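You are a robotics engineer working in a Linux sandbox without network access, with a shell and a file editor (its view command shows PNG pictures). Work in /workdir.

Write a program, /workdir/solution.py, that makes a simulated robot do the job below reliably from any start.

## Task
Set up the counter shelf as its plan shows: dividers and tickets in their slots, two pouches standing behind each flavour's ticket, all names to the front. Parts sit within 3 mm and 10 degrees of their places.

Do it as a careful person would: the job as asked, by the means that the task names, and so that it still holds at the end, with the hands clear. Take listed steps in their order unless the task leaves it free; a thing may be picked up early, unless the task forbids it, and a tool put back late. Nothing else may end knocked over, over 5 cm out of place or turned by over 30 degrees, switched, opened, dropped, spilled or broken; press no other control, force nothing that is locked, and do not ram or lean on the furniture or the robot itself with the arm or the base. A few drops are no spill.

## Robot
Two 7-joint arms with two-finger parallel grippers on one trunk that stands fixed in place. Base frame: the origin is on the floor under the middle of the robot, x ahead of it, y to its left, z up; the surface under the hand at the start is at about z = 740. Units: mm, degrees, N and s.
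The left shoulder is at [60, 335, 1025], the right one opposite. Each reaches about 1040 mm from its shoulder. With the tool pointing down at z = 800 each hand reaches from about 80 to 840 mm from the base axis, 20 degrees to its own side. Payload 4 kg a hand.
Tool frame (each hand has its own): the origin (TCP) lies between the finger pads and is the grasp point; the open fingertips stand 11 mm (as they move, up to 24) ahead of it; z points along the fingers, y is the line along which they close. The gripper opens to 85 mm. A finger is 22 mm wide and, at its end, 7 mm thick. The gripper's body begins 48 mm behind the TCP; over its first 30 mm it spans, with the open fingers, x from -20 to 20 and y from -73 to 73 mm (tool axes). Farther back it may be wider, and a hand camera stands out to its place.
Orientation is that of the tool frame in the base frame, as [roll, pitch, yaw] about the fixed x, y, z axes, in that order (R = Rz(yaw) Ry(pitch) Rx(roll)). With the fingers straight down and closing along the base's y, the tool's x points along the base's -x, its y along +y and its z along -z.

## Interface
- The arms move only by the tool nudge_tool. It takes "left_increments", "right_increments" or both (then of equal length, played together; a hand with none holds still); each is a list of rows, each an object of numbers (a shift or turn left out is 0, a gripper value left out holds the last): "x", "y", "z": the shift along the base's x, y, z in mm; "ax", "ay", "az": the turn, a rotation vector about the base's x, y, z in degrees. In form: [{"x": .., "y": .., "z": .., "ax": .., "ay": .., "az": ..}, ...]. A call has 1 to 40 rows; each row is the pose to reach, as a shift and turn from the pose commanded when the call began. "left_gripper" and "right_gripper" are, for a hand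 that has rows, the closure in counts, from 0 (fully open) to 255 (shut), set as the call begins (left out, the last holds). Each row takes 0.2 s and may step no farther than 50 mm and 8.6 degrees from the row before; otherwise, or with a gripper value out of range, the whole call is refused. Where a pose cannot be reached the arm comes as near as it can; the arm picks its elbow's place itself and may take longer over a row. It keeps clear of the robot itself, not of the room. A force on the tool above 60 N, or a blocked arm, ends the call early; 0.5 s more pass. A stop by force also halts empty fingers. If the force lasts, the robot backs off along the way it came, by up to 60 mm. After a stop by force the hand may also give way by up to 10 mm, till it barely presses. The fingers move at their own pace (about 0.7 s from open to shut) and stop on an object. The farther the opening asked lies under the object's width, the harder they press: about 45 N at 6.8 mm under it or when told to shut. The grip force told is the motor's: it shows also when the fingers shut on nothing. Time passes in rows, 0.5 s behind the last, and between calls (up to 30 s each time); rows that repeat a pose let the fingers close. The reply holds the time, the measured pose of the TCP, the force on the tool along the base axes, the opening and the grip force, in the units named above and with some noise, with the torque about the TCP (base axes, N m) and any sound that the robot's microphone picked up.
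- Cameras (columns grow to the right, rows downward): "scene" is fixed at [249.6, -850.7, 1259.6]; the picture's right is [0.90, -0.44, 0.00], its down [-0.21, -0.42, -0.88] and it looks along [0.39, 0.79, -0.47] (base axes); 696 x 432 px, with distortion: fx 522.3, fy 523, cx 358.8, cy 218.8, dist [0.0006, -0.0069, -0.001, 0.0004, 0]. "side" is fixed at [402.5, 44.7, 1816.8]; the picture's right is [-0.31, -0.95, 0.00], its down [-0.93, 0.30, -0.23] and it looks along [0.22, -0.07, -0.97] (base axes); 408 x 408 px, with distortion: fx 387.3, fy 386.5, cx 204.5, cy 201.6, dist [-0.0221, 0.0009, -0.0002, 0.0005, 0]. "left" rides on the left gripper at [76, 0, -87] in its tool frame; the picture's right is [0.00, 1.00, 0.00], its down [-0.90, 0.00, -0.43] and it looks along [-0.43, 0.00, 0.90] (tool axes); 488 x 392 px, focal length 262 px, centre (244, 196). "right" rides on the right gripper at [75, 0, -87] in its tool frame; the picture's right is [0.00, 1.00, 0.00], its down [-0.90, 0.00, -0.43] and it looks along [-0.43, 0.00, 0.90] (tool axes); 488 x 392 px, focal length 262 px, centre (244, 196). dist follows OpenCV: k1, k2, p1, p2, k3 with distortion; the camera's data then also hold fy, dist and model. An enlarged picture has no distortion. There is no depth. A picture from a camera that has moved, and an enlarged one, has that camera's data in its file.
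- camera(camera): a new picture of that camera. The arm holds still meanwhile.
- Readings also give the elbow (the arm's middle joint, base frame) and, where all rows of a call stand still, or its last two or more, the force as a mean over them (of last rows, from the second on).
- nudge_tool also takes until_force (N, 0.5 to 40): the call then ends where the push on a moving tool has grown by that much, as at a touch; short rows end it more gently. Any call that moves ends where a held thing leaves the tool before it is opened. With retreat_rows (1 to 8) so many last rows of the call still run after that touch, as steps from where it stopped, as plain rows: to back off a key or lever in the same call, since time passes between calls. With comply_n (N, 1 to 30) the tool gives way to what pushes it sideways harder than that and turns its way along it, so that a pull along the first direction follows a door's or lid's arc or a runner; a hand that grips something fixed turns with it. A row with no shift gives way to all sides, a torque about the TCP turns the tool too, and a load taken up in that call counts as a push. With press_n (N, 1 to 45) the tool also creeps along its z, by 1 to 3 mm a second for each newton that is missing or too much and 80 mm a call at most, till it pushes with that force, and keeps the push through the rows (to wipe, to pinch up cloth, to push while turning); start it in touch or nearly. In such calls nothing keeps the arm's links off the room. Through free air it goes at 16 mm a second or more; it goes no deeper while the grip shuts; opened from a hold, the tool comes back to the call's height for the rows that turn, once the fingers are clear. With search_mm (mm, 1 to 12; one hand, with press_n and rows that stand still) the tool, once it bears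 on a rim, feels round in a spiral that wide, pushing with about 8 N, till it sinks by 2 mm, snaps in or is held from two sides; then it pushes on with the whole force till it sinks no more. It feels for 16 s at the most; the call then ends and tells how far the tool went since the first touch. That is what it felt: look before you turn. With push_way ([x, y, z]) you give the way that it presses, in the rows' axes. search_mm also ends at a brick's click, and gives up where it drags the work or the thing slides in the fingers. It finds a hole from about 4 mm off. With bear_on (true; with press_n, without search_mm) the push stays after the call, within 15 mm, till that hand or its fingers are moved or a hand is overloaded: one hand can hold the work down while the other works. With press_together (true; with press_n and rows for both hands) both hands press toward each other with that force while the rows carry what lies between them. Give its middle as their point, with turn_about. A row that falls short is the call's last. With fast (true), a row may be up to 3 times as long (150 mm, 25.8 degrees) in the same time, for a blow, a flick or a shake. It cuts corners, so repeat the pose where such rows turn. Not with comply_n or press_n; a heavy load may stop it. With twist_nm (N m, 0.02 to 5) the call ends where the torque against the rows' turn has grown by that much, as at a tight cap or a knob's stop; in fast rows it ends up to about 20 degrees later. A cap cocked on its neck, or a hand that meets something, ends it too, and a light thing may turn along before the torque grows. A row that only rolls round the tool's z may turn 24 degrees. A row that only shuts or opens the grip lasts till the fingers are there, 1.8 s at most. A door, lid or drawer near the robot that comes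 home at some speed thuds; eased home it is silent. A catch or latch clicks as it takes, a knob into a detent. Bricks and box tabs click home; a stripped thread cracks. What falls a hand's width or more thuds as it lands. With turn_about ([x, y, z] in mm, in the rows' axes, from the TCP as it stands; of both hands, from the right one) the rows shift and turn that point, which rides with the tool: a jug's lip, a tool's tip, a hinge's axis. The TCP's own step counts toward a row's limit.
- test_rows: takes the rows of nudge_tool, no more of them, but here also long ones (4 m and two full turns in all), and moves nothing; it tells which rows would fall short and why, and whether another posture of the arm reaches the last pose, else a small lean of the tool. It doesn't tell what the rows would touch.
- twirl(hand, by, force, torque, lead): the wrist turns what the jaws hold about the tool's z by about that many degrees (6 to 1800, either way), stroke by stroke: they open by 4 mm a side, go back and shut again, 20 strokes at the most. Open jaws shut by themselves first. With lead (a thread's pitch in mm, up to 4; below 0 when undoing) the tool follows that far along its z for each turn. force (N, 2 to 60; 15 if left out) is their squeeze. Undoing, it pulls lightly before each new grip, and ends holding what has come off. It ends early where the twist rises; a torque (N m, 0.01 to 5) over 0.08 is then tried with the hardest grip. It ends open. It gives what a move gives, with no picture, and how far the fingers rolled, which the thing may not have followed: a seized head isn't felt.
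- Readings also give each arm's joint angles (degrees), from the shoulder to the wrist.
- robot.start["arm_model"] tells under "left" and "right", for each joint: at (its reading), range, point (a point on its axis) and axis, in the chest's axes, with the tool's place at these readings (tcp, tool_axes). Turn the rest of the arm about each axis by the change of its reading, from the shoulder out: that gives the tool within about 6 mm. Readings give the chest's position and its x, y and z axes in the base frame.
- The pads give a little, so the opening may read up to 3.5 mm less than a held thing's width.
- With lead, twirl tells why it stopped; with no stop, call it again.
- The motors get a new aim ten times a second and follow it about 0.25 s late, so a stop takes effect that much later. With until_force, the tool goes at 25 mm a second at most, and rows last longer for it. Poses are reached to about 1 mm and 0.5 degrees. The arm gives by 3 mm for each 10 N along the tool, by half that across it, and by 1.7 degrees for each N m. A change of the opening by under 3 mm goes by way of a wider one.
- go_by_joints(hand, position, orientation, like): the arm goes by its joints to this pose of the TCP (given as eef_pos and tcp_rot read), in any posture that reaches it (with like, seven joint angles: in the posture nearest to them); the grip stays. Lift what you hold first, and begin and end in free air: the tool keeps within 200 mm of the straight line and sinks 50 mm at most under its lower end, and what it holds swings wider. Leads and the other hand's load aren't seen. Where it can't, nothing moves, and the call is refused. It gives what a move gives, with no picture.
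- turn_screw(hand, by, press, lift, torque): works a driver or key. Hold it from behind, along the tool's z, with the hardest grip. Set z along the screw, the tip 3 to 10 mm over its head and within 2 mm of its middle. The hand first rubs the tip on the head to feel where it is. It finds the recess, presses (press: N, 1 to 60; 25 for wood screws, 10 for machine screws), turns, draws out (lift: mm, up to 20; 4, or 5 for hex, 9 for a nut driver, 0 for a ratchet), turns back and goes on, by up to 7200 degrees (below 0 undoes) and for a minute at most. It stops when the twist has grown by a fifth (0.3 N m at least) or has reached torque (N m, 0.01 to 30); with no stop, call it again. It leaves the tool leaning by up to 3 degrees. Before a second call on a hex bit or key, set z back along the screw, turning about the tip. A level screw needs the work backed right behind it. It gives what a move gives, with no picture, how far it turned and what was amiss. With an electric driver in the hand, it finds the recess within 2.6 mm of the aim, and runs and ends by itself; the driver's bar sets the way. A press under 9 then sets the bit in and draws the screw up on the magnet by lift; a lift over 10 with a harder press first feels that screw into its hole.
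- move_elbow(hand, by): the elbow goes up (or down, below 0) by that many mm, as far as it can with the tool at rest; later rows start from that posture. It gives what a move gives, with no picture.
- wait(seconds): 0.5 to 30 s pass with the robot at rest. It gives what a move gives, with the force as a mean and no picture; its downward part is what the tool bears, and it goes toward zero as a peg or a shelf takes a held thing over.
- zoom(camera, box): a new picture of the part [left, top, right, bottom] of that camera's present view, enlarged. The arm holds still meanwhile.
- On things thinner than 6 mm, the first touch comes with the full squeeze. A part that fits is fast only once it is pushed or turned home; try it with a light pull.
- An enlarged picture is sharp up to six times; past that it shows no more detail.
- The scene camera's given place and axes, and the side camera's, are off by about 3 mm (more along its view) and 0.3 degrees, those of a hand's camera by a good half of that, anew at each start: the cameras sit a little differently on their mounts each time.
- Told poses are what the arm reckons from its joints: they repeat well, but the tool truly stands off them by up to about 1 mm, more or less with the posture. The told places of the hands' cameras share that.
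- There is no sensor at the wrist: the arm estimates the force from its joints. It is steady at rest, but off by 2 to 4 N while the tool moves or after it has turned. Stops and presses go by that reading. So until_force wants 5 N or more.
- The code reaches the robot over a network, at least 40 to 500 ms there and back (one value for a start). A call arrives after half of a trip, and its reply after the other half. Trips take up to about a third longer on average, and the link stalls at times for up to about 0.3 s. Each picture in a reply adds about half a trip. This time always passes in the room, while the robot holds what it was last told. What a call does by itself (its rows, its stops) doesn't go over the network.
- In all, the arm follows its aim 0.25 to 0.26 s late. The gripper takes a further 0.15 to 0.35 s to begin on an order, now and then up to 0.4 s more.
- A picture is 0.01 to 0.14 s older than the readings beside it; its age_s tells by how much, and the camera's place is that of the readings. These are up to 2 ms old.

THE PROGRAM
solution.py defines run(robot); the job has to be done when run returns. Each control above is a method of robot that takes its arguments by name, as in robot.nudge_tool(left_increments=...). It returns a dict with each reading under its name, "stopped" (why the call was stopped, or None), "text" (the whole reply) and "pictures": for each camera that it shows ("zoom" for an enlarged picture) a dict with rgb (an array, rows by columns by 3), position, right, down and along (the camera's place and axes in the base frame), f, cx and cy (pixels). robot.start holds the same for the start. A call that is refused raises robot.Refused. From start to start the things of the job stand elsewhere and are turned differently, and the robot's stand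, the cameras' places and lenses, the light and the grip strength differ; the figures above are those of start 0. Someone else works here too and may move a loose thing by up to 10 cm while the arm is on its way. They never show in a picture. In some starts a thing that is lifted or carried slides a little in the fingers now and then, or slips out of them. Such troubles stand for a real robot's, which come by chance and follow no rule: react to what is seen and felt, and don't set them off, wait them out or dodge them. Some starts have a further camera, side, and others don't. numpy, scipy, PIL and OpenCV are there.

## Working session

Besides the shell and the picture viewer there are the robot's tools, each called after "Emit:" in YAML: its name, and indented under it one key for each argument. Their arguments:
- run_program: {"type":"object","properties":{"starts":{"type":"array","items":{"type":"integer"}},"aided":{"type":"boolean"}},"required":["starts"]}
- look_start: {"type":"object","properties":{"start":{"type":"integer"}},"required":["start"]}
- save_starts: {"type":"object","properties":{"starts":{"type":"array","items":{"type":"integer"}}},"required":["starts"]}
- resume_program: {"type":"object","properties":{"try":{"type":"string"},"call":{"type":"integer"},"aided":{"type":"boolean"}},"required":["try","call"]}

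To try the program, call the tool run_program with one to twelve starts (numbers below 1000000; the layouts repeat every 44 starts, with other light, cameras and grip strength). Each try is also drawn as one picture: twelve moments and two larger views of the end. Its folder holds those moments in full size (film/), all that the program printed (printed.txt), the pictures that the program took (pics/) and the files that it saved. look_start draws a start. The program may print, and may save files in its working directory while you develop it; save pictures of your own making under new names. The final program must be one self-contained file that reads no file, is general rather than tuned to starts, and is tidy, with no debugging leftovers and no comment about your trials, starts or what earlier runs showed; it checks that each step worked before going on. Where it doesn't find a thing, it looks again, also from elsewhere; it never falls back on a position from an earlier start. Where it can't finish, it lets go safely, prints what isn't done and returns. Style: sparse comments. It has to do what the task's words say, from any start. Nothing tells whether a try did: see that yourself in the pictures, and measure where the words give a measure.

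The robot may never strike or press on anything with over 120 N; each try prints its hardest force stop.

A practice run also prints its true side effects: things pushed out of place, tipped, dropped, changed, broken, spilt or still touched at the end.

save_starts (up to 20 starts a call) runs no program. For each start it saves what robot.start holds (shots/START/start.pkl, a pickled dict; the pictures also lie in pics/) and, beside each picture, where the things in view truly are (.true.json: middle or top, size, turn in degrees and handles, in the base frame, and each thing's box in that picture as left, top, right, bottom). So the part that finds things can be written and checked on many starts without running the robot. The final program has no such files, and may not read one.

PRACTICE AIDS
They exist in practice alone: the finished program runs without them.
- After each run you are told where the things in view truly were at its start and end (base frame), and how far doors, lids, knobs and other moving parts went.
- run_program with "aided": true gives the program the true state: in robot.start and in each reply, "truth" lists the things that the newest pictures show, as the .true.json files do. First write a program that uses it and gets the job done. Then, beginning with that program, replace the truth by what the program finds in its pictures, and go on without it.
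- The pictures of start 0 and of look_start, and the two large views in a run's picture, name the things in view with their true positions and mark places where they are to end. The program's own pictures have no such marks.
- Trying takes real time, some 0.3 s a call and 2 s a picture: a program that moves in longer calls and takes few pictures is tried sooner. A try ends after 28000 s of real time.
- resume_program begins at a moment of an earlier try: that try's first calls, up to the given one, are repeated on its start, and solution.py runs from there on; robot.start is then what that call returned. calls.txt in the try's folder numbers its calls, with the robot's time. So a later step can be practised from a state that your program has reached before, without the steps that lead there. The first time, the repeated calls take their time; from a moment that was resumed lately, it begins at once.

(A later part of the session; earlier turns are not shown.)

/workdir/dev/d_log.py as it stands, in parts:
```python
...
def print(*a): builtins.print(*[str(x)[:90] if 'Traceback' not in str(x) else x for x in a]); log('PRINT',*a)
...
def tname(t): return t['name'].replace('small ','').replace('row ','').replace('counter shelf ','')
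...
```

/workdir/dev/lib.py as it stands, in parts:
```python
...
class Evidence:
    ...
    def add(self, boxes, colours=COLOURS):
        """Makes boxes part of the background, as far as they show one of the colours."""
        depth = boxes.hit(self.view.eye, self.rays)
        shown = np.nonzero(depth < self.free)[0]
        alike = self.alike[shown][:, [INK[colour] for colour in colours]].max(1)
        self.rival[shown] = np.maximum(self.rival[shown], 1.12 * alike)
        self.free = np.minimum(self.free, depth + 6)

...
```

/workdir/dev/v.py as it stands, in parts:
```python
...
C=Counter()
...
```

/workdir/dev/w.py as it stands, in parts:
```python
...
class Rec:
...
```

```bash
cd /workdir/dev && cat d_log.py w.py t25.py lg.sh colours.txt build.py fake.py v.py; ls /workdir/runs | tail -30; df -h /workdir | tail -1
```

```text
# ---- development only
import pickle, time, traceback, builtins
_log=open('log.txt','w'); _shots=[]; _S={'truth':{}, 'tag':'', 'job':None,'frame':None}
np.set_printoptions(precision=1,suppress=True,linewidth=200)
def log(*a): builtins.print(*a,file=_log,flush=True)
def print(*a): builtins.print(*[str(x)[:90] if 'Traceback' not in str(x) else x for x in a]); log('PRINT',*a)
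def _call(self,control,_o=Rig.call,**kw):
    try: _o(self,control,**kw)
    except Setback as e: log('REFUSED',control,e); raise
    r=self.reading; h=kw.get('hand') or ('left' if 'left_increments' in kw else 'right')
    extra=[l for l in r['text'].split('\n') if not l.startswith(('left_','right_','chest','clock'))and 'joints allow' not in l]
    log('   ',r['clock'],h[0],control[0],{k:v for k,v in kw.items() if k in('until_force','press_n',h+'_gripper')} or '',r[h+'_eef_pos'],'q',np.round(r[h+'_joint angles']).astype(int),'E',round(r[h+'_elbow'][0]),round(r[h+'_elbow'][1]),'F',r[h+'_force'],'w',r[h+'_gripper_width'],r[h+'_gripper_force'],*extra)
Rig.call=_call
class _Robot:
    def __init__(s,r): s.r=r
    def __getattr__(s,n):
        f=getattr(s.r,n)
        if n=='test_rows':
            def g(**k):
                r=f(**k)
                if 'every row is in reach' not in r['text']: log('    TEST',r['text'][:300].replace('\n',' | '))
                return r
            return g
        if n not in('camera','zoom'): return f
        def g(**k):
            r=f(**k); _S['last']=r; return r
        return g
def _look(self,points=None,_o=Camera.look):
    v=_o(self,points); r=_S['last']; p=dict(list(r['pictures'].values())[0]); arms=self.arm.rig.arms
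    p['png']=cv2.imencode('.jpg',p.pop('rgb'),[cv2.IMWRITE_JPEG_QUALITY,97,cv2.IMWRITE_JPEG_SAMPLING_FACTOR,cv2.IMWRITE_JPEG_SAMPLING_FACTOR_444])[1]
    c=_S['job'].counter
    p.update(cam=self.arm.name,tag=_S['tag'],truth=r.get('truth'),pose=v.pose.copy(),gain=self.gain,boxes=(v.robot.poses,v.robot.halves),
        T={a.name:a.pose for a in arms},w={a.name:a.width for a in arms},hold={a.name:(c.loose.index(a.load),tuple(a.grasp)) for a in arms if a.load},
        known=[(t.name,t.pose) for t in c.fixtures+c.loose],clock=self.arm.rig.reading['clock'],card=c.card.pose,front=c.front,table=c.table and (c.table.poses,c.table.halves),
        reading={k:x for k,x in self.arm.rig.reading.items() if k.startswith(('left_','right_'))})
    for t in p['truth'] or ():
        if 'frame' in t['name']: _S['frame']=tpose(t)
    v.truth=p['truth']; v.index=len(_shots); _shots.append(p); return v
Camera.look=_look
def tname(t): return t['name'].replace('small ','').replace('row ','').replace('counter shelf ','')
def tpose(t):
    c=shift(*t['centre'])@turn('z',t['yaw']);c[2,3]=740
    return c
def _err(c,thing,pose,n=2):
    T=[t for p in _shots[-n:] for t in p['truth'] or () if tname(t)==thing.name]
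    if pose is None: return 'LOST '+str([(t['centre'],t['yaw'],t['tilt']) for t in T[:3]])
    m=apply(inv(c.frame.pose)@pose,thing.shape.middle);s='at %s up %s'%(m,(pose[2,:3]*100).round())
    if not T or _S['frame'] is None: return s
    t=min(T,key=lambda t:norm(apply(inv(_S['frame']),t['centre'])-m))
    return s+' ERR %s true yaw %d tilt %d est tilt %.0f'%(m-apply(inv(_S['frame']),t['centre']),t['yaw'],t['tilt'],angle(pose[:3,2],UP))
def _judge(self,*a,_o=Counter.judge):
    s=_o(self,*a);_S.setdefault('j',[]).append(s);return s
Counter.judge=_judge
def _look_at(self,thing,arm,_o=Counter.look_at):
    _S['tag']=('at',self.loose.index(thing),arm.name);_S['j']=[];i=len(_shots)
    try: return _o(self,thing,arm)
    finally: _S['tag']='';log('  AT',i,thing.name,_err(self,thing,thing.pose),' '.join('e%.2f c%.2f o%.1f'%(s.edges,s.colour,s.oddness) for s in _S['j']),'anchor',step_between(inv(arm.error)@arm.pose,arm.pose))
Counter.look_at=_look_at
def _look_load(self,arm,_o=Counter.look_at_load):
    _S['tag']=('load',self.loose.index(arm.load),arm.name);g=arm.grasp.tool;i=len(_shots);r=_o(self,arm);_S['tag']=''
    log('  LOAD',i,arm.load.name,_err(self,arm.load,arm.load.pose),'change',step_between(np.eye(4),inv(arm.grasp.tool)@g),['%.2f'%f.support for f in r or ()],'anchor',step_between(inv(arm.error)@arm.pose,arm.pose));return r
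Counter.look_at_load=_look_load
def _stock(self,views,*a,_o=Counter.take_stock,**k):
    before=[t.pose for t in self.fixtures+self.loose];t0=time.process_time();_o(self,views,*a,**k)
    log('STOCK',views[0].index,len(views),'anchored',sum(v.anchored for v in views),'%.0fs'%(time.process_time()-t0),'missing',[t.name for t in self.missing()])
    for b,t in zip(before,self.fixtures+self.loose):
        if b is not t.pose and self.frame.pose is not None: log('  NEW',t.name,_err(self,t,t.pose,len(views)))
Counter.take_stock=_stock
def _attempt(self,c,_o=Job.attempt):
    log('CARRY',c.thing.name,c.arm.name,c.thing.middle(),'width %.1f'%c.grasp.width,'approach',(c.grasp.tool[:3,2]*100).round(),'to',apply(inv(self.counter.frame.pose)@c.target,c.thing.shape.middle),'up',(c.target[2,:3]*100).round(),'cost %.1f'%c.cost); return _o(self,c)
Job.attempt=_attempt
def _carry(self,thing,goal,*a,_o=Planner.carry):
    t=time.process_time(); c=_o(self,thing,goal,*a)
    log('  PLAN',thing.name,thing.middle(),goal is not None,c and ('%.1f'%c.cost,c.arm.name),'%.1fs'%(time.process_time()-t)); return c
Planner.carry=_carry
def _verdict(robot):
    T={}
    for cam in ('left','right','scene'):
        for t in robot.camera(camera=cam).get('truth') or (): T[t['name'],tuple(np.round(np.array(t['centre'])))]=t
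    if not T: return
    F=[tpose(t) for t in T.values() if 'frame' in t['name']][0];c=Counter();out=[];worst=0
    for name,pose in c.layout():
        m=apply(pose,c.shapes[name].middle);L=[t for t in T.values() if tname(t)==name]
        if not L: out.append(name+' unseen');continue
        t=min(L,key=lambda t:norm(apply(inv(F),t['centre'])-m));e=apply(inv(F),t['centre'])-m
        y=(t['yaw']-np.degrees(np.arctan2(F[1,0],F[0,0]))+90)%(180 if name=='divider' else 360)-90
        log('FINAL',name,e,y,t['tilt']);worst=max(worst,norm(e))
        if norm(e)>2.6 or abs(y)>7 or min(t['tilt'],180-t['tilt'] if name=='divider' else 999)>7: out.append('%s %s %d %d'%(name,e,y,t['tilt']))
    builtins.print('VERDICT worst %.1f'%worst,out or 'OK');log('VERDICT worst %.1f'%worst,out or 'OK')
def run(robot):
    t=time.time()
    try:
        _S['job']=job=Job(_Robot(robot)); job.run()
    except Exception: print(traceback.format_exc())
    pickle.dump((robot.start,_shots),open('shots.pkl','wb')); _verdict(robot); print('real',round(time.time()-t),'cpu',round(time.process_time()),'pics',len(_shots))
"""replay helpers for runs recorded with the full job"""
from v import *
import lib
class Rec:
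    def __init__(s,name): s.name=name;s.start,s.S=load(name)
    def view(s,i):
        p=dict(s.S[i]);p['rgb']=cv2.imdecode(p['png'],1);g=p['gain'] if np.ndim(p['gain']) else next(q['gain'] for q in s.S if q['cam']==p['cam'] and np.ndim(q['gain']))
        v=View(p,p['pose'].copy(),g,Boxes(*p['boxes']));v.p=p;v.index=i;return v
    def counter(s,i):
        p=s.S[i];c=C;c.card.pose=p['card'];c.front=p['front'];c.table=Boxes(*p['table'])
        for t,(n,pose) in zip(c.fixtures+c.loose,p['known']): t.pose=pose
        return c
    def arms(s,i):
        a,b=FArm(s,i),FArm(s,i+1);a.other,b.other=b,a;return a
    def true(s,i,name,n=2):
        return [t for p in s.S[i:i+n] for t in p['truth'] or () if tname(t)==name]
    def frame(s):
        return next(tpose(t) for p in s.S for t in p['truth'] if 'frame' in t['name'])
    def err(s,i,thing,pose=None,n=2):
        pose=thing.pose if pose is None else pose
        m=apply(inv(C.frame.pose)@pose,thing.shape.middle);F=s.frame()
        T=s.true(i,thing.name,n)
        if not T: return np.full(3,np.nan),None
        t=min(T,key=lambda t:norm(apply(inv(F),t['centre'])-m));return m-apply(inv(F),t['centre']),t
    def tagged(s,kind):
        L=[i for i,p in enumerate(s.S) if p['tag'] and p['tag'][0]==kind and p['cam']==p['tag'][2]]
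        return L
class FArm:
    def __init__(s,R,i):
        p=R.S[i];s.R,s.i,s.name=R,i,p['cam'];s.pose=p['T'][s.name];s.width=p['w'][s.name];s.camera=s;s.load=None;s.error=np.eye(4)
        if s.name in p['hold']: k,g=p['hold'][s.name];s.load=C.loose[k];s.grasp=Grasp(*g)
    def look(s,pts=None): s.v=s.R.view(s.i);return s.v
    def correct(s,c): s.pose=c@s.pose;s.error=c@s.error
PAL=(np.array([[np.exp(l+(2*r+y)/3),np.exp(l+(y-r)/3),np.exp(l-(r+2*y)/3)] for l,r,y,*_ in COLOURS.values()])-12)
def label(im,s): cv2.putText(im,s,(4,16),0,.5,(0,255,255),1,cv2.LINE_AA);return im
from w import *
ims=[]
for a in sys.argv[1:]:
    n,*I=a.split(':');R=Rec(n)
    for i in map(int,I):
        c=R.counter(i);v=R.view(i);tag=R.S[i]['tag'];T=[c.loose[tag[1]]] if tag else []
        ims.append(label(draw(v,[(t.shape,t.pose,(0,255,0)) for t in T]),'%s %d %s'%(n,i,tag)))
mont('/workdir/tmp/a.png',ims,4)
#!/bin/sh
# compact log view
grep -v "^    [0-9]" /workdir/runs/$1/log.txt | grep -v "^  PLAN" | sed -E "s/ anchor \[.*//; s/\[ +/[/g; s/ +/ /g; s/\. / /g; s/\.\]/]/g; s/-0([] ])/0\1/g; s/; the commanded.*//; s/ sev| mix//; s/true yaw/y/; s/ tilt/ t/g; s/up \[0 0 100\] //; s/the force on the tool changed by as much as was asked/FORCE/; s/'//g" | cut -c1-200
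    'wood': (4.82, 0.23, 0.33, 0.22, 0.04, 0.02),
    'slate': (4.30, -0.08, -0.07, 0.35, 0.05, 0.02),
    'steel': (4.80, 0.02, 0.03, 0.28, 0.04, 0.015),
    'walnut': (4.25, 0.28, 0.26, 0.25, 0.06, 0.02),
    'white': (4.85, 0.08, 0.09, 0.40, 0.04, 0.018),
    'black': (3.80, 0.03, 0.03, 0.32, 0.09, 0.025),
    'soot': (3.60, 0.15, 0.13, 0.28, 0.15, 0.035),
    'blue': (4.35, -0.20, -0.38, 0.35, 0.19, 0.08),
    'orange': (4.58, 0.55, 0.34, 0.30, 0.14, 0.05),
    'pink': (4.75, 0.43, -0.08, 0.28, 0.10, 0.06),
    'beige': (4.78, 0.10, 0.13, 0.32, 0.05, 0.02),
    'sky': (4.98, -0.10, 0.01, 0.30, 0.04, 0.03),
    'sage': (4.98, 0.00, 0.18, 0.28, 0.035, 0.025),
    'brown': (4.00, 0.15, 0.16, 0.26, 0.07, 0.03),
    'yellow': (4.65, 0.13, 0.76, 0.28, 0.19, 0.05),
    'gold': (4.67, 0.27, 0.78, 0.22, 0.19, 0.07),
    'green': (4.13, -0.19, 0.71, 0.22, 0.20, 0.06),
    'pad': (4.50, 0.02, 0.02, 0.30, 0.08, 0.08),
import sys,os
os.chdir('/workdir/dev')
s=''.join(open(f).read() for f in sys.argv[2:]).replace('#COLOURS\n',open('colours.txt').read())
open(sys.argv[1],'w').write(s); compile(s,'x','exec')
# stand-in to check planning offline
from t20 import *
def make(n):
    R=Run('009_start'+n)
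    class Rb: start=dict(R.start)
    j=Job(Rb());c=j.counter;th=truths(R);d=j.rig.reading
    W=[R.view(2),R.view(3)];c.find_table(W);c.frame.pose=th[0].pose
    c.take_stock([c.look(FakeArm(R),i) for i in (4,5,8,9,12,13)],4)
    def travel(a,T,**k):
        print('  look',a.name,T[:3,3],swing_and_twist(T),a.strain(T).round(1),apply(T,(0,0,-310)))
        d[a.name+'_eef_pos']=T[:3,3]; d[a.name+'_tcp_rot']=Rotation.from_matrix(T[:3,:3]).as_euler('xyz',degrees=True); d[a.name+'_elbow']=a.shoulder+[0,0,420];a.aim=T
    j.travel=travel
    for van in (OVERHEAD,LOOKOUT):
      for x in (-325,325,0):
        for a in j.arms: j.park(a,van,x)
    return j
def play(j,n=40):
    c=j.counter
    for k in range(n):
        t0=time.time();x=j.next_carry(False)
        if not x: print('END',[p.name for p in c.empty_places()]);break
        print('  ',x.thing.name,round(x.cost,1),x.arm.name,round(x.grasp.width),(x.grasp.tool[:3,2]*100).round(),x.target[:3,3].round(),x.target[2,:3].round(1),round(time.time()-t0,1)); x.thing.pose=x.target
if __name__=='__main__':
    for n in sys.argv[1:]: play(make(n))
import subprocess,sys,json,glob,time
subprocess.run([sys.executable,'/workdir/dev/build.py','lib.py','p1_geom.py','p2_shapes.py','p3_vision.py','p4_arm.py','p5_counter.py','p6_job.py'],check=True)
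from u import *
from lib import *
np.set_printoptions(precision=2,suppress=True,linewidth=170)
def camT(p):
    T=shift(*p['position']);T[:3,:3]=Rotation.from_matrix(np.c_[p['right'],p['down'],p['along']]).as_matrix();return T
def tpose(t):
    c=shift(*t['centre'])@turn('z',t['yaw']+(90 if 'divider' in t['name'] else 0))
    if t['tilt']>45: c=c@turn('x',t['tilt']*np.sign(t['yaw']))
    c=c@shift(z=-t['size'][2]/2)
    if 'frame' in t['name']: c[2,3]=740
    return c
def draw(v,items,cover=Boxes(),sc=1,im=None):
    if im is None: im=cv2.resize(np.clip(v.rgb[...,::-1]*1.15,0,255).astype('u1'),None,fx=sc,fy=sc,interpolation=cv2.INTER_CUBIC)
    for sh,T,col in items:
        ch=v.visible_outline(sh,T,cover)
        for u in (v.project(apply(T,sh.outline.points[ch]))[0]+.5)*sc-.5: cv2.circle(im,tuple((u*16).round().astype(int)),14,col,-1,cv2.LINE_AA,4)
    return im
def gain_of(p): return WOOD/np.median(p['rgb'][:90].reshape(-1,3),0).astype('f')
def tname(t): return t['name'].replace('small ','').replace('row ','').replace('counter shelf ','')
class Run:
    def __init__(s,name):
        s.name=name;s.start,s.S=load(name); s.gain={}
        for i,p in enumerate(s.S):
            if p['f']<263 and p['cam'] not in s.gain: s.gain[p['cam']]=balance(cv2.imdecode(p['png'],1).astype('f'))
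        s.things=s.start.get('truth') or []
        s.frame=tpose(s.things[0]) if s.things else None
    def view(s,i):
        p=dict(s.S[i]);p['rgb']=cv2.imdecode(p['png'],1);v=View(p,p['pose'].copy(),s.gain[p['cam']],Boxes(*p['boxes']));v.p=p;v.index=i;return v
    def truth(s,i): return [Thing(tname(t),C.shapes.get(tname(t),C.frame.shape),tpose(t)) for t in s.S[i]['truth']]
C=Counter()
def rect(v,T,ra,rb,s,gain=1.3,grid=10):
    """picture resampled on the x-z plane of T (z up)"""
    A,B=np.meshgrid(np.arange(ra[0],ra[1],1/s),np.arange(rb[1],rb[0],-1/s))
    im=np.clip(v.sample(v.project(apply(T,np.stack([A,0*A,B],-1)))[0])[...,::-1]*gain,0,255).astype('u1').copy()
    xs=range(-(-ra[0]//grid)*grid,ra[1],grid);zs=range(-(-rb[0]//grid)*grid,rb[1],grid)
    for x in xs:
        cv2.putText(im,str(x),(int((x-ra[0])*s)-8,12),0,.38,(0,255,255))
        for z in zs: cv2.drawMarker(im,(int((x-ra[0])*s),int((rb[1]-z)*s)),(0,0,255),0,5)
    for z in zs: cv2.putText(im,str(z),(0,int((rb[1]-z)*s)+4),0,.38,(0,255,255))
    return im
004_start4
005_start4
006_start4
007_start2
008_start1
008_start3
008_start7
009_start11
009_start12
009_start17
009_start22
009_start25
009_start26
009_start29
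009_start3
009_start30
009_start6
009_start7
009_start8
010_start3
011_start0
011_start1
011_start2
011_start3
011_start4
011_start5
011_start6
011_start7
011_start8
011_start9
/dev/vda        252G  4.1G   78G   5% /
```

```bash
cd /workdir/dev && ./lg.sh 011_start8 | grep -v "^ LOAD\|^ NEW" | cut -c1-170 | head -90
```

```text
STOCK 6 12 anchored 7 31s missing []
CARRY divider left [596.1 -83.8 766 ] width 3.0 approach [34 0 -94] to [-90 9 32] cost 1.7
 AT 18 divider at [-35.9 -153.1 26 ] ERR [0.1 -1.1 0 ] y -90 t 0 est t 0 e0.92 c0.63 o0.0 e0.92 c0.63 o0.0
 AT 26 divider at [-89.6 9.7 32 ] ERR [0.4 -0.3 0 ] y -90 t 0 est t 0 e0.95 c-0.12 o0.0 e0.96 c-0.13 o0.0
STOCK 28 2 anchored 2 1s missing [divider]
STOCK 30 12 anchored 7 4s missing []
CARRY divider left [595.8 -153.1 766 ] width 3.0 approach [34 0 -94] to [-90 9 32] cost 1.7
 AT 42 divider at [36.1 -153.3 26 ] ERR [0.1 -1.3 0 ] y -90 t 0 est t 0 e0.92 c0.86 o0.0 e0.92 c0.86 o0.0
PRINT left hand: stopped in row 8 (left hand): FORCE
CARRY divider left [757.3 -28.9 874.8] width 3.0 approach [35 0 -94] to [-90 9 32] cost 3.1
PRINT left hand: stopped in row 8 (left hand): FORCE
CARRY divider left [756.9 -28.9 875.4] width 3.0 approach [35 0 -94] to [-90 9 32] cost 5.1
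PRINT left hand: stopped in row 8 (left hand): FORCE
CARRY divider left [756.6 -28.5 875.2] width 3.0 approach [35 0 -94] to [-90 9 32] cost 7.1
PRINT left hand: stopped in row 8 (left hand): FORCE
CARRY divider left [757.5 -28.5 875.5] width 3.0 approach [35 0 -94] to [36.1 -151.6 26 ] cost 9.0
 AT 58 divider at [36.8 -151.2 26 ] ERR [0.8 -1.2 0 ] y -89 t 0 est t 0 e0.93 c0.86 o0.0 e0.93 c0.86 o0.0
STOCK 60 2 anchored 2 1s missing []
CARRY divider right [597.6 -155.9 766 ] width 3.0 approach [17 0 -98] to [-90 9 32] cost 2.6
 AT 62 divider at [38.1 -150 26 ] ERR [2.1 0 0 ] y -89 t 0 est t 0 e0.78 c0.75 o0.0 e0.78 c0.75 o0.0
PRINT right hand: stopped in row 8 (right hand): FORCE
CARRY divider right [751.4 -31.6 875.2] width 3.0 approach [18 0 -98] to [-90 9 32] cost 4.2
PRINT right hand: stopped in row 8 (right hand): FORCE
CARRY divider right [751.4 -31.4 874 ] width 3.0 approach [18 0 -98] to [-90 9 32] cost 6.2
PRINT right hand: stopped in row 8 (right hand): FORCE
CARRY divider right [751.1 -32.1 874.2] width 3.0 approach [18 0 -98] to [-90 9 32] cost 8.2
PRINT right hand: stopped in row 9 (right hand): FORCE
CARRY divider right [753.2 -30.3 874 ] width 3.0 approach [18 0 -98] to [-35.9 -152 26 ] cost 9.4
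 AT 78 divider at [-36.5 -149.3 26 ] ERR [0.5 -0.3 0 ] y -90 t 0 est t 0 e0.95 c0.79 o0.0 e0.95 c0.79 o0.0
STOCK 80 2 anchored 2 1s missing []
CARRY divider left [599.3 -82.6 766 ] width 3.0 approach [17 0 -98] to [-90 9 32] cost 5.0
 AT 82 divider at [-36.3 -149.6 26 ] ERR [0.7 -0.6 0 ] y -90 t 0 est t 0 e0.98 c0.62 o0.0 e0.98 c0.62 o0.0
PRINT left hand: stopped in row 10 (left hand): the held thing left the tool
STOCK 84 2 anchored 2 1s missing [divider]
STOCK 86 12 anchored 7 4s missing []
CARRY aloo ticket right [572.8 -232.3 766 ] width 3.0 approach [-34 0 -94] to [-135 -56 32] cost 1.6
 AT 98 aloo ticket at [116.3 -176.4 26 ] ERR [2.3 -0.4 0 ] y -90 t 0 est t 0 e0.95 c0.70 o0.0 e0.95 c0.70 o0.0
 AT 106 aloo ticket at [-135.4 -56.7 32 ] ERR [-0.4 -1.7 0 ] y -90 t 0 est t 0 e0.83 c0.74 o0.0 e0.84 c0.74 o0.0
STOCK 108 2 anchored 2 1s missing []
STOCK 110 12 anchored 7 3s missing []
CARRY ratlami ticket right [572.4 -3.6 766 ] width 3.0 approach [-17 0 -98] to [-45 -56 32] cost 0.9
 AT 122 ratlami ticket at [-114.6 -176.1 26 ] ERR [1.4 -0.1 0 ] y -90 t 0 est t 0 e0.97 c0.77 o0.0 e0.97 c0.78 o0.0
PRINT right hand: stopped in row 1 (right hand): the held thing left the tool
STOCK 124 2 anchored 2 1s missing [ratlami ticket]
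STOCK 126 12 anchored 7 9s missing []
CARRY ratlami ticket right [573.6 -15.6 766 ] width 3.0 approach [-77 0 64] to [115.3 -175.2 38 ] up [100 0 0] cost 11.1
 AT 138 ratlami ticket at [-104 -175.2 26 ] up [0 0 -100] ERR [0 -0.2 0 ] y -90 t 0 est t 180 e0.98 c0.66 o0.5 e0.98 c0.67 o0.5
 AT 146 ratlami ticket at [115.8 -174.9 38 ] up [100 0 0] ERR [1.8 0.1 0 ] y -179 t 90 est t 90 e0.99 c0.67 o0.6 e0.99 c0.67 o0.6
STOCK 148 2 anchored 2 1s missing []
STOCK 150 12 anchored 7 3s missing []
CARRY ratlami ticket right [573.9 -235 778 ] width 3.0 approach [-50 0 -87] to [-45 -56 32] cost 3.9
 AT 162 ratlami ticket LOST [([573.0, -234.0, 778.0], -179.0, 90), ([573.0, -234.0, 778.0], -179.0, 90)] e0.44 c-0.00 o0.6 e0.63 c-0.31 o0.2
PRINT the ratlami ticket isnt where it was
STOCK 164 2 anchored 2 1s missing [ratlami ticket]
STOCK 166 12 anchored 7 9s missing []
CARRY ratlami ticket right [573.7 -233.4 778 ] width 3.0 approach [50 0 -87] to [115.3 -175.2 26 ] cost 9.5
 AT 178 ratlami ticket LOST [([573.0, -234.0, 778.0], -179.0, 90), ([573.0, -234.0, 778.0], -179.0, 90)] e0.49 c-0.04 o0.5 e0.66 c-0.21 o0.2
PRINT the ratlami ticket isnt where it was
STOCK 180 2 anchored 2 1s missing [ratlami ticket]
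STOCK 182 12 anchored 7 8s missing [ratlami ticket]
STOCK 182 24 anchored 13 16s missing []
CARRY ratlami ticket right [573.8 -233.9 778 ] width 3.0 approach [-77 0 -64] to [-45 -56 32] cost 4.4
 AT 206 ratlami ticket at [112.7 -175.6 38 ] up [100 0 0] ERR [-1.3 -0.6 0 ] y -179 t 90 est t 90 e0.99 c0.54 o0.6 e0.99 c0.54 o0.6
PRINT right hand: stopped in row 6 (right hand): FORCE
CARRY ratlami ticket right [693 -74 879.2] width 3.0 approach [-76 0 -65] to [115.3 -175.2 38 ] up [100 0 0] cost 2.9
 AT 216 ratlami ticket at [114.4 -175.5 38 ] up [100 0 0] ERR [1.4 0.5 0 ] y -11 t 90 est t 90 e0.99 c0.53 o0.6 e0.99 c0.53 o0.6
STOCK 218 2 anchored 2 1s missing []
STOCK 220 12 anchored 7 4s missing []
CARRY ratlami ticket right [573.3 -233.6 778 ] width 3.0 approach [-77 0 -64] to [-45 -56 32] cost 6.4
 AT 232 ratlami ticket at [111.9 -176.3 38 ] up [100 0 0] ERR [-1.1 -0.3 0 ] y -11 t 90 est t 90 e0.98 c0.64 o0.5 e0.98 c0.64 o0.5
PRINT right hand: stopped in row 6 (right hand): FORCE
CARRY ratlami ticket right [696 -72.4 879.4] width 3.0 approach [-77 0 -63] to [115.3 -175.2 38 ] up [100 0 0] cost 2.9
 AT 242 ratlami ticket at [111.4 -175.1 38 ] up [100 0 0] ERR [2.4 -0.1 0 ] y -180 t 90 est t 90 e0.99 c0.70 o0.6 e0.99 c0.66 o0.6
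STOCK 244 2 anchored 2 1s missing []
STOCK 246 12 anchored 7 3s missing []
CARRY ratlami ticket left [573.8 -230.6 778 ] width 3.0 approach [-64 0 -77] to [115.3 -175.2 26 ] cost 7.8
 AT 258 ratlami ticket at [115.9 -176 38 ] up [100 0 0] ERR [6.9 -1 0 ] y -180 t 90 est t 90 e0.83 c0.40 o0.6 e0.85 c0.41 o0.6
 AT 266 ratlami ticket LOST [([573.0, -235.0, 766.0], 90.0, 0), ([573.0, -235.0, 766.0], 90.0, 0)] e0.66 c-0.01 o0.6 e0.66 c0.00 o0.6
PRINT the ratlami ticket isnt where it was
STOCK 268 2 anchored 2 1s missing [ratlami ticket]
STOCK 270 12 anchored 7 4s missing []
CARRY ratlami ticket right [574 -234.6 766 ] width 3.0 approach [-17 0 -98] to [-45 -56 32] cost 0.9
 AT 282 ratlami ticket at [115.9 -175.3 26 ] ERR [0.9 -0.3 0 ] y 90 t 0 est t 0 e0.98 c0.81 o0.0 e0.98 c0.81 o0.0
PRINT the ratlami ticket doesnt go in
CARRY ratlami ticket right [693.5 -73.2 874.3] width 3.0 approach [-17 0 -98] to [115.3 -175.2 26 ] cost 2.0
 AT 328 ratlami ticket LOST [([581.0, -234.0, 766.0], -90.0, 0), ([581.0, -234.0, 766.0], -90.0, 0)] e0.70 c-0.17 o0.5 e0.70 c-0.17 o0.5
PRINT the ratlami ticket isnt where it was
STOCK 330 2 anchored 2 1s missing [ratlami ticket]
STOCK 332 12 anchored 7 8s missing []
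CARRY ratlami ticket right [581.8 -232 766 ] width 3.0 approach [64 0 77] to [-114.7 -176.3 38 ] up [-100 0 0] cost 11.7
```

```bash
cd /workdir/dev && ./lg.sh 011_start8 | grep -v "^ LOAD\|^ NEW" | cut -c1-150 | tail -n +91 | grep -v STOCK | head -30; grep -n "blocked\|outside" -B6 /workdir/runs/011_start8/log.txt | cut -c1-260 | head -24; python3 t25.py 011_start8:138:146:162:206:216:258:266:282:290:291:328:329
```

```text
 AT 344 ratlami ticket at [113.8 -167.3 26 ] up [0 0 -100] ERR [-0.2 -0.3 0 ] y -90 t 0 est t 180 e0.98 c0.75 o0.2 e0.98 c0.75 o0.2
 AT 352 ratlami ticket at [-115 -175 38] up [-100 0 0] ERR [0 0 0] y -180 t 90 est t 90 e0.96 c0.58 o0.5 e0.96 c0.59 o0.5
CARRY ratlami ticket left [573.5 -4.2 778 ] width 3.0 approach [50 0 -87] to [-45 -56 32] cost 4.1
 AT 368 ratlami ticket at [-114 -182.5 38 ] up [-100 0 0] ERR [1 -7.5 0 ] y -180 t 90 est t 90 e0.42 c-0.11 o0.5 e0.93 c0.54 o0.2
PRINT the ratlami ticket doesnt go in
CARRY ratlami ticket left [693.5 -72.3 875.4] width 3.0 approach [51 0 -86] to [-114.7 -176.3 26 ] cost 2.9
 AT 402 ratlami ticket at [-115.4 -175.5 26 ] ERR [-0.4 0.5 0 ] y -89 t 180 est t 0 e0.67 c-0.17 o0.0 e0.67 c-0.19 o0.0
CARRY ratlami ticket left [573 -3.8 766 ] width 3.0 approach [34 0 -94] to [-45 -56 32] cost 2.3
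 AT 418 ratlami ticket at [-113.9 -176.3 26 ] ERR [1.1 -0.3 0 ] y -89 t 180 est t 0 e0.98 c0.78 o0.0 e0.98 c0.78 o0.0
 AT 442 ratlami ticket at [-44.6 -56.8 32 ] ERR [0.4 -0.8 0 ] y -90 t 180 est t 0 e0.81 c0.63 o0.0 e0.81 c0.63 o0.0
CARRY ratlami ticket left [693.8 -77.3 772 ] width 3.0 approach [-34 0 -94] to [-114.7 -176.3 26 ] cost 4.1
 AT 446 ratlami ticket at [-44.2 -56.8 32 ] ERR [0.8 -0.8 0 ] y -90 t 180 est t 0 e0.98 c0.95 o0.6 e0.98 c0.95 o0.6
 AT 454 ratlami ticket LOST [([580.0, -6.0, 766.0], -90.0, 180), ([580.0, -6.0, 766.0], -90.0, 180)] e0.62 c0.03 o0.6 e0.62 c0.03 o0.6
PRINT the ratlami ticket isnt where it was
CARRY ratlami ticket right [577.9 -3.3 766 ] width 3.0 approach [0 0 -100] to [-45 -56 32] cost 2.6
 AT 470 ratlami ticket at [-114.4 -168.6 26 ] ERR [-0.4 -0.6 0 ] y -90 t 180 est t 0 e0.95 c0.75 o0.0 e0.95 c0.75 o0.0
 AT 478 ratlami ticket at [-44.6 -55.6 32 ] ERR [0.4 -0.6 0 ] y -90 t 180 est t 0 e0.98 c0.97 o0.6 e0.98 c0.97 o0.6
CARRY ratlami ticket right [693 -74.4 772 ] width 3.0 approach [0 0 -100] to [-114.7 -176.3 26 ] cost 4.2
 AT 494 ratlami ticket at [-44.8 -55.7 32 ] ERR [0.2 -0.7 0 ] y -90 t 180 est t 0 e0.97 c0.95 o0.6 e0.97 c0.96 o0.6
PRINT right hand: stopped in row 2 (right hand): the held thing left the tool
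CARRY ratlami ticket left [693.3 -74 772 ] width 60.0 approach [0 -56 83] to [115.3 -175.2 26 ] up [0 0 -100] cost 4.3
 AT 510 ratlami ticket at [-45.7 -55.5 32 ] up [0 0 -100] ERR [0.3 -0.5 0 ] y -90 t 180 est t 180 e0.98 c0.96 o0.6 e0.98 c0.96 o0.6
 AT 518 ratlami ticket LOST [([579.0, -236.0, 766.0], -90.0, 180), ([579.0, -236.0, 766.0], -90.0, 180)] e0.58 c0.37 o0.6 e0.58 c0.36 o0.6
PRINT the ratlami ticket isnt where it was
CARRY ratlami ticket left [580 -234.8 766 ] width 3.0 approach [50 0 -87] to [-45 -56 32] cost 2.5
 AT 534 ratlami ticket at [116.3 -169.5 26 ] ERR [0.3 -0.5 0 ] y -90 t 180 est t 0 e0.97 c0.78 o0.0 e0.97 c0.78 o0.0
 AT 542 ratlami ticket at [-45 -55.6 32 ] ERR [0 -0.6 0 ] y -90 t 180 est t 0 e0.80 c0.64 o0.0 e0.80 c0.64 o0.0
CARRY ratlami ticket left [695.1 -77.7 772 ] width 3.0 approach [-50 0 -87] to [115.3 -175.2 26 ] cost 4.3
 AT 546 ratlami ticket at [-44.9 -55.5 32 ] ERR [0.1 -0.5 0 ] y -90 t 180 est t 0 e0.99 c0.96 o0.6 e0.99 c0.96 o0.6
 AT 554 ratlami ticket at [115.1 -175 26 ] ERR [0.1 0 0 ] y -90 t 180 est t 0 e0.98 c0.98 o0.6 e0.98 c0.98 o0.6
1243-    1861.5 r n  [487.0, -412.7, 1139.6] q [-28   9  11  92 -42  80 -16] E 116 -367 F [-0.6, 1.3, 2.5] w 20.1 0.0
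1244-    1863.2 r n {'right_gripper': 0} [486.9, -412.7, 1139.4] q [-28   9  11  92 -42  80 -16] E 116 -367 F [-0.4, 1.2, 2.9] w 85.1 0.0
1245-STOCK 604 2 anchored 2 1s missing ['pudina mix ticket']
1246-  NEW pudina mix ticket LOST [([619.0, 3.0, 766.0], -90.0, 0), ([619.0, 3.0, 766.0], -90.0, 0)]
1247-    1867.6 l n  [493.4, 228.5, 1090.2] q [ 80  -4  56 109  23  47 -85] E 64 357 F [2.0, -2.6, 2.6] w 85.1 0.1
1248-    1869.5 r n  [474.4, -404.9, 1168.4] q [-36  16  12  88 -51  97 -10] E 151 -402 F [0.3, -0.1, 0.4] w 85.1 0.1
1249:    1874.0 l n  [475.8, 170.9, 1162.6] q [ 96 -29  73 106  -8  46 -71] E 89 527 F [3.1, -2.8, -1.0] w 85.1 0.1 the left upper arm leant on something, up to 88 N hardest press of base, trunk or arm so far: 87 N stops so far: 1 stopped in row 11 (left hand)
1250-    1875.0 l n  [475.8, 170.9, 1162.7] q [ 96 -29  73 106  -8  46 -71] E 89 527 F [3.3, -2.7, -0.9] w 85.1 0.1 hardest press of base, trunk or arm so far: 87 N stops so far: 1
1251:    1877.4 l g  [477.1, 165.5, 1177.4] q [ 95 -27  73 104 -11  47 -68] E 85 517 F [2.8, -4.1, 0.6] w 85.1 0.1 the left forearm leant on something, up to 66 N hardest press of base, trunk or arm so far: 87 N stops so far: 2 stopped (left hand): the arm was
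--
1303-  PLAN divider [ 595.8 -116.6  766. ] True None 0.3s
1304-  PLAN divider [ 596.1 -116.5  766. ] True None 0.3s
1305-  PLAN divider [ 596.  -119.2  766. ] True None 0.3s
1306-  PLAN divider [ 595.8 -116.6  766. ] True None 0.3s
1307-    1943.0 l n  [493.7, 228.4, 1089.6] q [ 79  -4  55 109  23  46 -85] E 63 357 F [0.8, -1.5, 1.1] w 85.1 0.0 hardest press of base, trunk or arm so far: 87 N stops so far: 2
1308-    1944.8 r n  [474.8, -405.1, 1168.1] q [-44  16   0  87 -49  95 -12] E 138 -414 F [-1.0, 0.8, -2.6] w 85.1 0.0 hardest press of base, trunk or arm so far: 87 N stops so far: 2
1309:    1948.6 l n  [476.6, 174.6, 1163.3] q [ 96 -30  73 106  -6  46 -72] E 91 534 F [2.7, -1.1, -0.6] w 85.1 0.2 the left upper arm leant on something, up to 18 N hardest press of base, trunk or arm so far: 87 N stops so far: 3 stopped in row 10 (left hand)
1310-    1949.5 l n  [476.6, 174.5, 1163.2] q [ 96 -30  73 106  -6  46 -72] E 91 534 F [2.9, -0.8, -0.5] w 85.1 0.1 the left upper arm leant on something, up to 8 N hardest press of base, trunk or arm so far: 87 N stops so far: 3
1311:    1951.6 l g  [466.0, 172.3, 1177.2] q [ 92 -30  69 106  -7  47 -72] E 78 535 F [2.7, -1.1, 1.6] w 85.1 0.1 the left forearm leant on something, up to 68 N hardest press of base, trunk or arm so far: 87 N stops so far: 4 stopped (left hand): the arm was
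--
1356-    2013.1 r n {'right_gripper': 0} [487.4, -413.5, 1140.1] q [-24   9  16  93 -42  81 -16] E 118 -362 F [-1.6, 0.4, 0.5] w 85.1 0.1 hardest press of base, trunk or arm so far: 87 N stops so far: 4
1357-STOCK 652 2 anchored 2 1s missing ['ratlami sev ticket', 'pudina mix ticket']
1358-  NEW ratlami sev ticket LOST [([693.0, -75.0, 772.0], 90.0, 180), ([693.0, -75.0, 772.0], 90.0, 180)]
1359-  NEW pudina mix ticket LOST [([693.0, -255.0, 772.0], -90.0, 0), ([693.0, -255.0, 772.0], -90.0, 0)]
```

View /workdir/tmp/a.png

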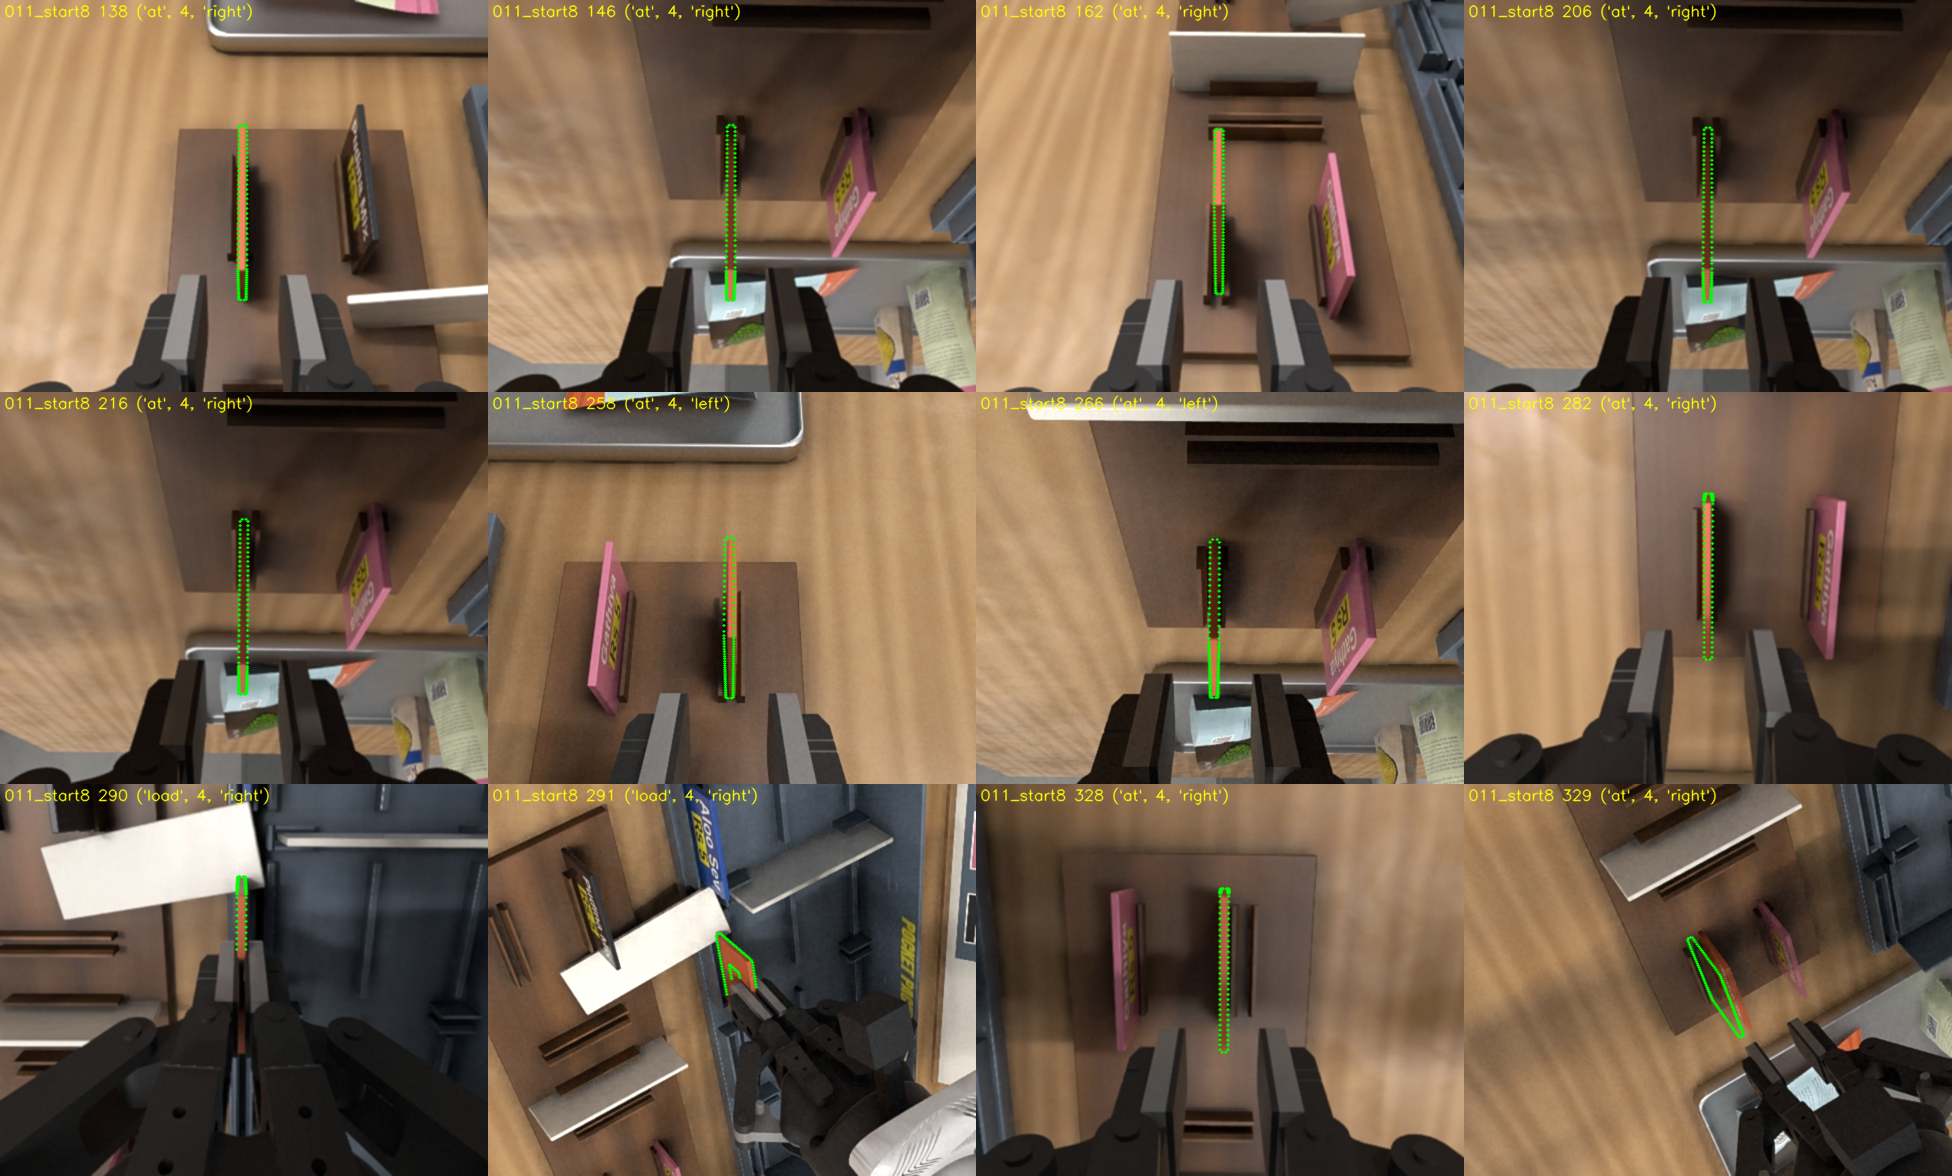

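```bash
cd /workdir/dev && cat > t26.py <<'E'
# things that moved without being carried
from w import *
for n in sys.argv[1:]:
    R=Rec(n);seen={};held=set();out=[]
    for t in R.start['truth']: seen.setdefault(tname(t),[]).append(np.array(t['centre']))
    for i,p in enumerate(R.S):
        for k,g in p['hold'].values(): held.add(C.loose[k].name)
        if p['tag']: cur=C.loose[p['tag'][1]].name
        for t in p['truth'] or ():
            nm=tname(t);c=np.array(t['centre']);L=seen.setdefault(nm,[])
            if L and min(norm(c-x) for x in L)>2.5 and nm not in held: out.append('%d t%.0f %s %.0f %s'%(i,p['clock'],nm,min(norm(c-x) for x in L),p['tag']))
            L.append(c)
    print(n,out[:6])
print(set(seen))
E
python3 t26.py 011_start{0,1,2,3,4,5,6,7,8,9}; grep -E "^  (AT|LOAD) (3[3-9]|4[0-2])[0-9]|^  NEW frame|^  NEW rack" /workdir/runs/011_start4/log.txt | sed -E "s/\[ +/[/g; s/ +/ /g; s/ sev| mix//; s/up \[[^]]*\]//; s/true yaw.*est tilt [0-9]*//; s/change \[[^]]*\]//" | cut -c1-170
```

```text
011_start0 []
011_start1 []
011_start2 []
011_start3 []
011_start4 []
011_start5 []
011_start6 []
011_start7 []
011_start8 ['124 t455 ratlami sev ticket 11 ', "236 t849 pudina mix ticket 6 ('load', 4, 'right')"]
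011_start9 []
{'aloo sev ticket', 'frame', 'pudina mix pouch', 'gathiya pouch', 'ratlami sev pouch', 'ratlami sev ticket', 'pudina mix ticket', 'aloo sev pouch', 'gathiya ticket', 'divider'}
 NEW rack at [0.5 -151.1 8. ] 
 NEW frame at [-0. 0. 37.2]  ERR [-0. 0. 0.2] 
 AT 342 aloo pouch LOST [([628.0, 166.0, 806.0], -92.0, 0), ([677.0, 166.0, 806.0], -92.0, 0), ([628.0, 166.0, 806.0], -92.0, 0)] e0.42 c-0.06 o0.0 e0.42 c-0.06 o0.0 anch
 AT 358 ratlami pouch at [-44.6 28.4 66.3]  ERR [-0.6 0.4 -0.7]  e0.57 c0.21 o0.0 e0.57 c0.22 o0.0 anchor [2.7 -0.1 -1.1 -0. 0.3 -0.1]
 LOAD 360 ratlami pouch at [81.2 -285.9 159.1]  ERR [2.2 1.1 1.1]   ['0.46', '0.48'] anchor [-0. 0. 0. 0. -0. 0.]
 LOAD 362 ratlami pouch at [81.3 -286.5 72.6]  ERR [1.3 2.5 0.6]   ['0.46', '0.46'] anchor [-0. 0. 0. 0. -0. 0.]
 LOAD 364 ratlami pouch at [83.1 -286.4 53.6]  ERR [2.1 2.6 0.6]   ['0.45', '0.46'] anchor [-0. 0. 0. 0. -0. 0.]
 AT 366 ratlami pouch LOST [([534.0, -247.0, 755.0], 86.0, 98), ([358.0, -52.0, 793.0], -50.0, 0), ([534.0, -247.0, 755.0], 86.0, 98)] e0.45 c-0.12 o0.1 e0.45 c-0.12 o0.1
 AT 394 aloo pouch at [-136.7 28.3 66.3]  ERR [-0.7 -0.7 0.3]  e0.66 c0.23 o0.0 e0.65 c0.24 o0.0 anchor [4.3 -0.1 -0.9 0. 0. -0.2]
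 LOAD 396 aloo pouch at [173. -344.5 198.7]  ERR [5. 0.5 0.7]   ['0.44', '0.50'] anchor [0. 0. -0. 0. 0. 0.]
 LOAD 398 aloo pouch at [173.2 -345.3 72.2]  ERR [5.2 0.7 0.2]   ['0.47', '0.49'] anchor [0. 0. -0. 0. -0. 0.]
 LOAD 400 aloo pouch at [173.4 -344.8 52.8]  ERR [5.4 0.2 0.8]   ['0.49', '0.51'] anchor [0. 0. -0. -0. -0. 0.]
 AT 402 aloo pouch LOST [([628.0, 166.0, 806.0], -92.0, 0), ([303.0, -138.0, 792.0], -70.0, 0), ([628.0, 166.0, 806.0], -92.0, 0)] e0.38 c-0.52 o0.1 e0.38 c-0.53 o0.1 anc
 NEW rack at [2.3 -150.2 8. ] 
```

```bash
cd /workdir/dev && grep -E "^  (AT|LOAD) [0-9]+ [a-z ]+pouch" /workdir/runs/011_start4/log.txt | sed -E "s/\[ +/[/g; s/ +/ /g; s/ sev| mix//; s/up \[[^]]*\]//; s/true yaw//; s/change \[[^]]*\]//; s/anchor.*//; s/LOST.*\)\]/LOST/" | cut -c1-150 | head -26; python3 t25.py 011_start4:336:337:338:342:343:358:359:362:366:367:400:402
```

```text
 AT 150 aloo pouch at [365.5 3.4 56.2]  ERR [-0.5 2.4 0.2]  -45 tilt 0 est tilt 0 e0.56 c0.39 o0.1 e0.56 c0.39 o0.1 
 LOAD 152 aloo pouch at [-134.3 29. 203.5]  ERR [-0.3 0. -0.5]  -91 tilt 0 est tilt 1  ['0.75', '0.75'] 
 LOAD 154 aloo pouch at [-135.1 28.6 86. ]  ERR [-0.1 -0.4 0. ]  -91 tilt 1 est tilt 0  ['0.78', '0.78'] 
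 LOAD 156 aloo pouch at [-135.6 29.7 66.8]  ERR [-0.6 0.7 -0.2]  -91 tilt 1 est tilt 1  ['0.68', '0.71'] 
 AT 158 aloo pouch at [-135.9 29.6 66.3]  ERR [0.1 0.6 0.3]  -92 tilt 0 est tilt 0 e0.61 c0.25 o0.0 e0.61 c0.23 o0.0 
 AT 174 ratlami pouch at [-274. 0.4 56.3]  ERR [-0. 0.4 -0.7]  -100 tilt 0 est tilt 0 e0.66 c0.13 o0.1 e0.66 c0.12 o0.1 
 LOAD 176 ratlami pouch at [-44.1 29.5 200.2]  ERR [-0.1 0.5 0.2]  -91 tilt 0 est tilt 0  ['0.70', '0.72'] 
 LOAD 178 ratlami pouch at [-45.2 28.4 85.2]  ERR [-1.2 1.4 -0.8]  -90 tilt 1 est tilt 2  ['0.76', '0.76'] 
 LOAD 180 ratlami pouch at [-44.4 29.1 66.2]  ERR [-0.4 1.1 -0.8]  -90 tilt 1 est tilt 0  ['0.63', '0.62'] 
 AT 182 ratlami pouch at [-43.4 28.1 66.3]  ERR [0.6 0.1 -0.7]  -92 tilt 0 est tilt 0 e0.65 c0.22 o0.0 e0.65 c0.22 o0.0 
 AT 198 gathiya pouch at [275.2 3.8 56.2]  ERR [0.2 0.8 0.2]  83 tilt 0 est tilt 0 e0.74 c0.59 o0.1 e0.74 c0.59 o0.1 
 LOAD 200 gathiya pouch at [-82. -286.3 158.5]  ERR [1. -0.3 -0.5]  30 tilt 0 est tilt 1  ['0.84', '0.84'] 
 LOAD 202 gathiya pouch at [-81.8 -286.5 71.9]  ERR [1.2 0.5 -1.1]  30 tilt 1 est tilt 0  ['0.80', '0.80'] 
 LOAD 204 gathiya pouch at [-81.9 -286.7 51.7]  ERR [1.1 0.3 -0.3]  29 tilt 1 est tilt 0  ['0.76', '0.77'] 
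 AT 206 gathiya pouch at [-82.4 -287.3 52.3]  ERR [1.6 -0.3 0.3]  29 tilt 0 est tilt 0 e0.71 c0.41 o0.1 e0.70 c0.41 o0.1 
 AT 222 gathiya pouch at [-84.6 -286.3 52.3]  ERR [-0.6 0.7 0.3]  29 tilt 0 est tilt 0 e0.62 c0.36 o0.1 e0.62 c0.34 o0.1 
 LOAD 224 gathiya pouch at [46.1 29.2 198.8]  ERR [0.1 1.2 -0.2]  -92 tilt 0 est tilt 1  ['0.79', '0.80'] 
 LOAD 226 gathiya pouch at [45.4 28.3 85.9]  ERR [0.4 0.3 -0.1]  -92 tilt 0 est tilt 1  ['0.73', '0.75'] 
 LOAD 228 gathiya pouch at [45.1 28.8 66.3]  ERR [0.1 -0.2 -0.7]  -93 tilt 1 est tilt 0  ['0.69', '0.71'] 
 AT 230 gathiya pouch at [44.8 30.1 66.3]  ERR [0.8 1.1 0.3]  -91 tilt 0 est tilt 0 e0.63 c0.30 o0.0 e0.62 c0.30 o0.0 
 AT 246 pudina pouch at [-376.9 -1.6 56.3]  ERR [0.1 -0.6 0.3]  96 tilt 0 est tilt 0 e0.71 c0.40 o0.1 e0.69 c0.41 o0.1 
 LOAD 248 pudina pouch at [-81.5 -285.6 119.2]  ERR [0.5 0.4 0.2]  30 tilt 0 est tilt 0  ['0.81', '0.82'] 
 LOAD 250 pudina pouch at [-82.4 -286. 72.2]  ERR [-0.4 -0. 0.2]  30 tilt 0 est tilt 0  ['0.79', '0.79'] 
 LOAD 252 pudina pouch at [-81.1 -286.2 51.9]  ERR [-0.1 -0.2 -0.1]  30 tilt 0 est tilt 0  ['0.78', '0.79'] 
 AT 254 pudina pouch at [-81.2 -286.4 52.3]  ERR [0.8 -0.4 0.3]  30 tilt 0 est tilt 0 e0.71 c0.06 o0.1 e0.71 c0.06 o0.1 
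 AT 270 pudina pouch at [-83.8 -285.7 52.3]  ERR [-1.8 0.3 0.3]  30 tilt 0 est tilt 0 e0.59 c0.19 o0.1 e0.54 c0.16 o0.1 
```

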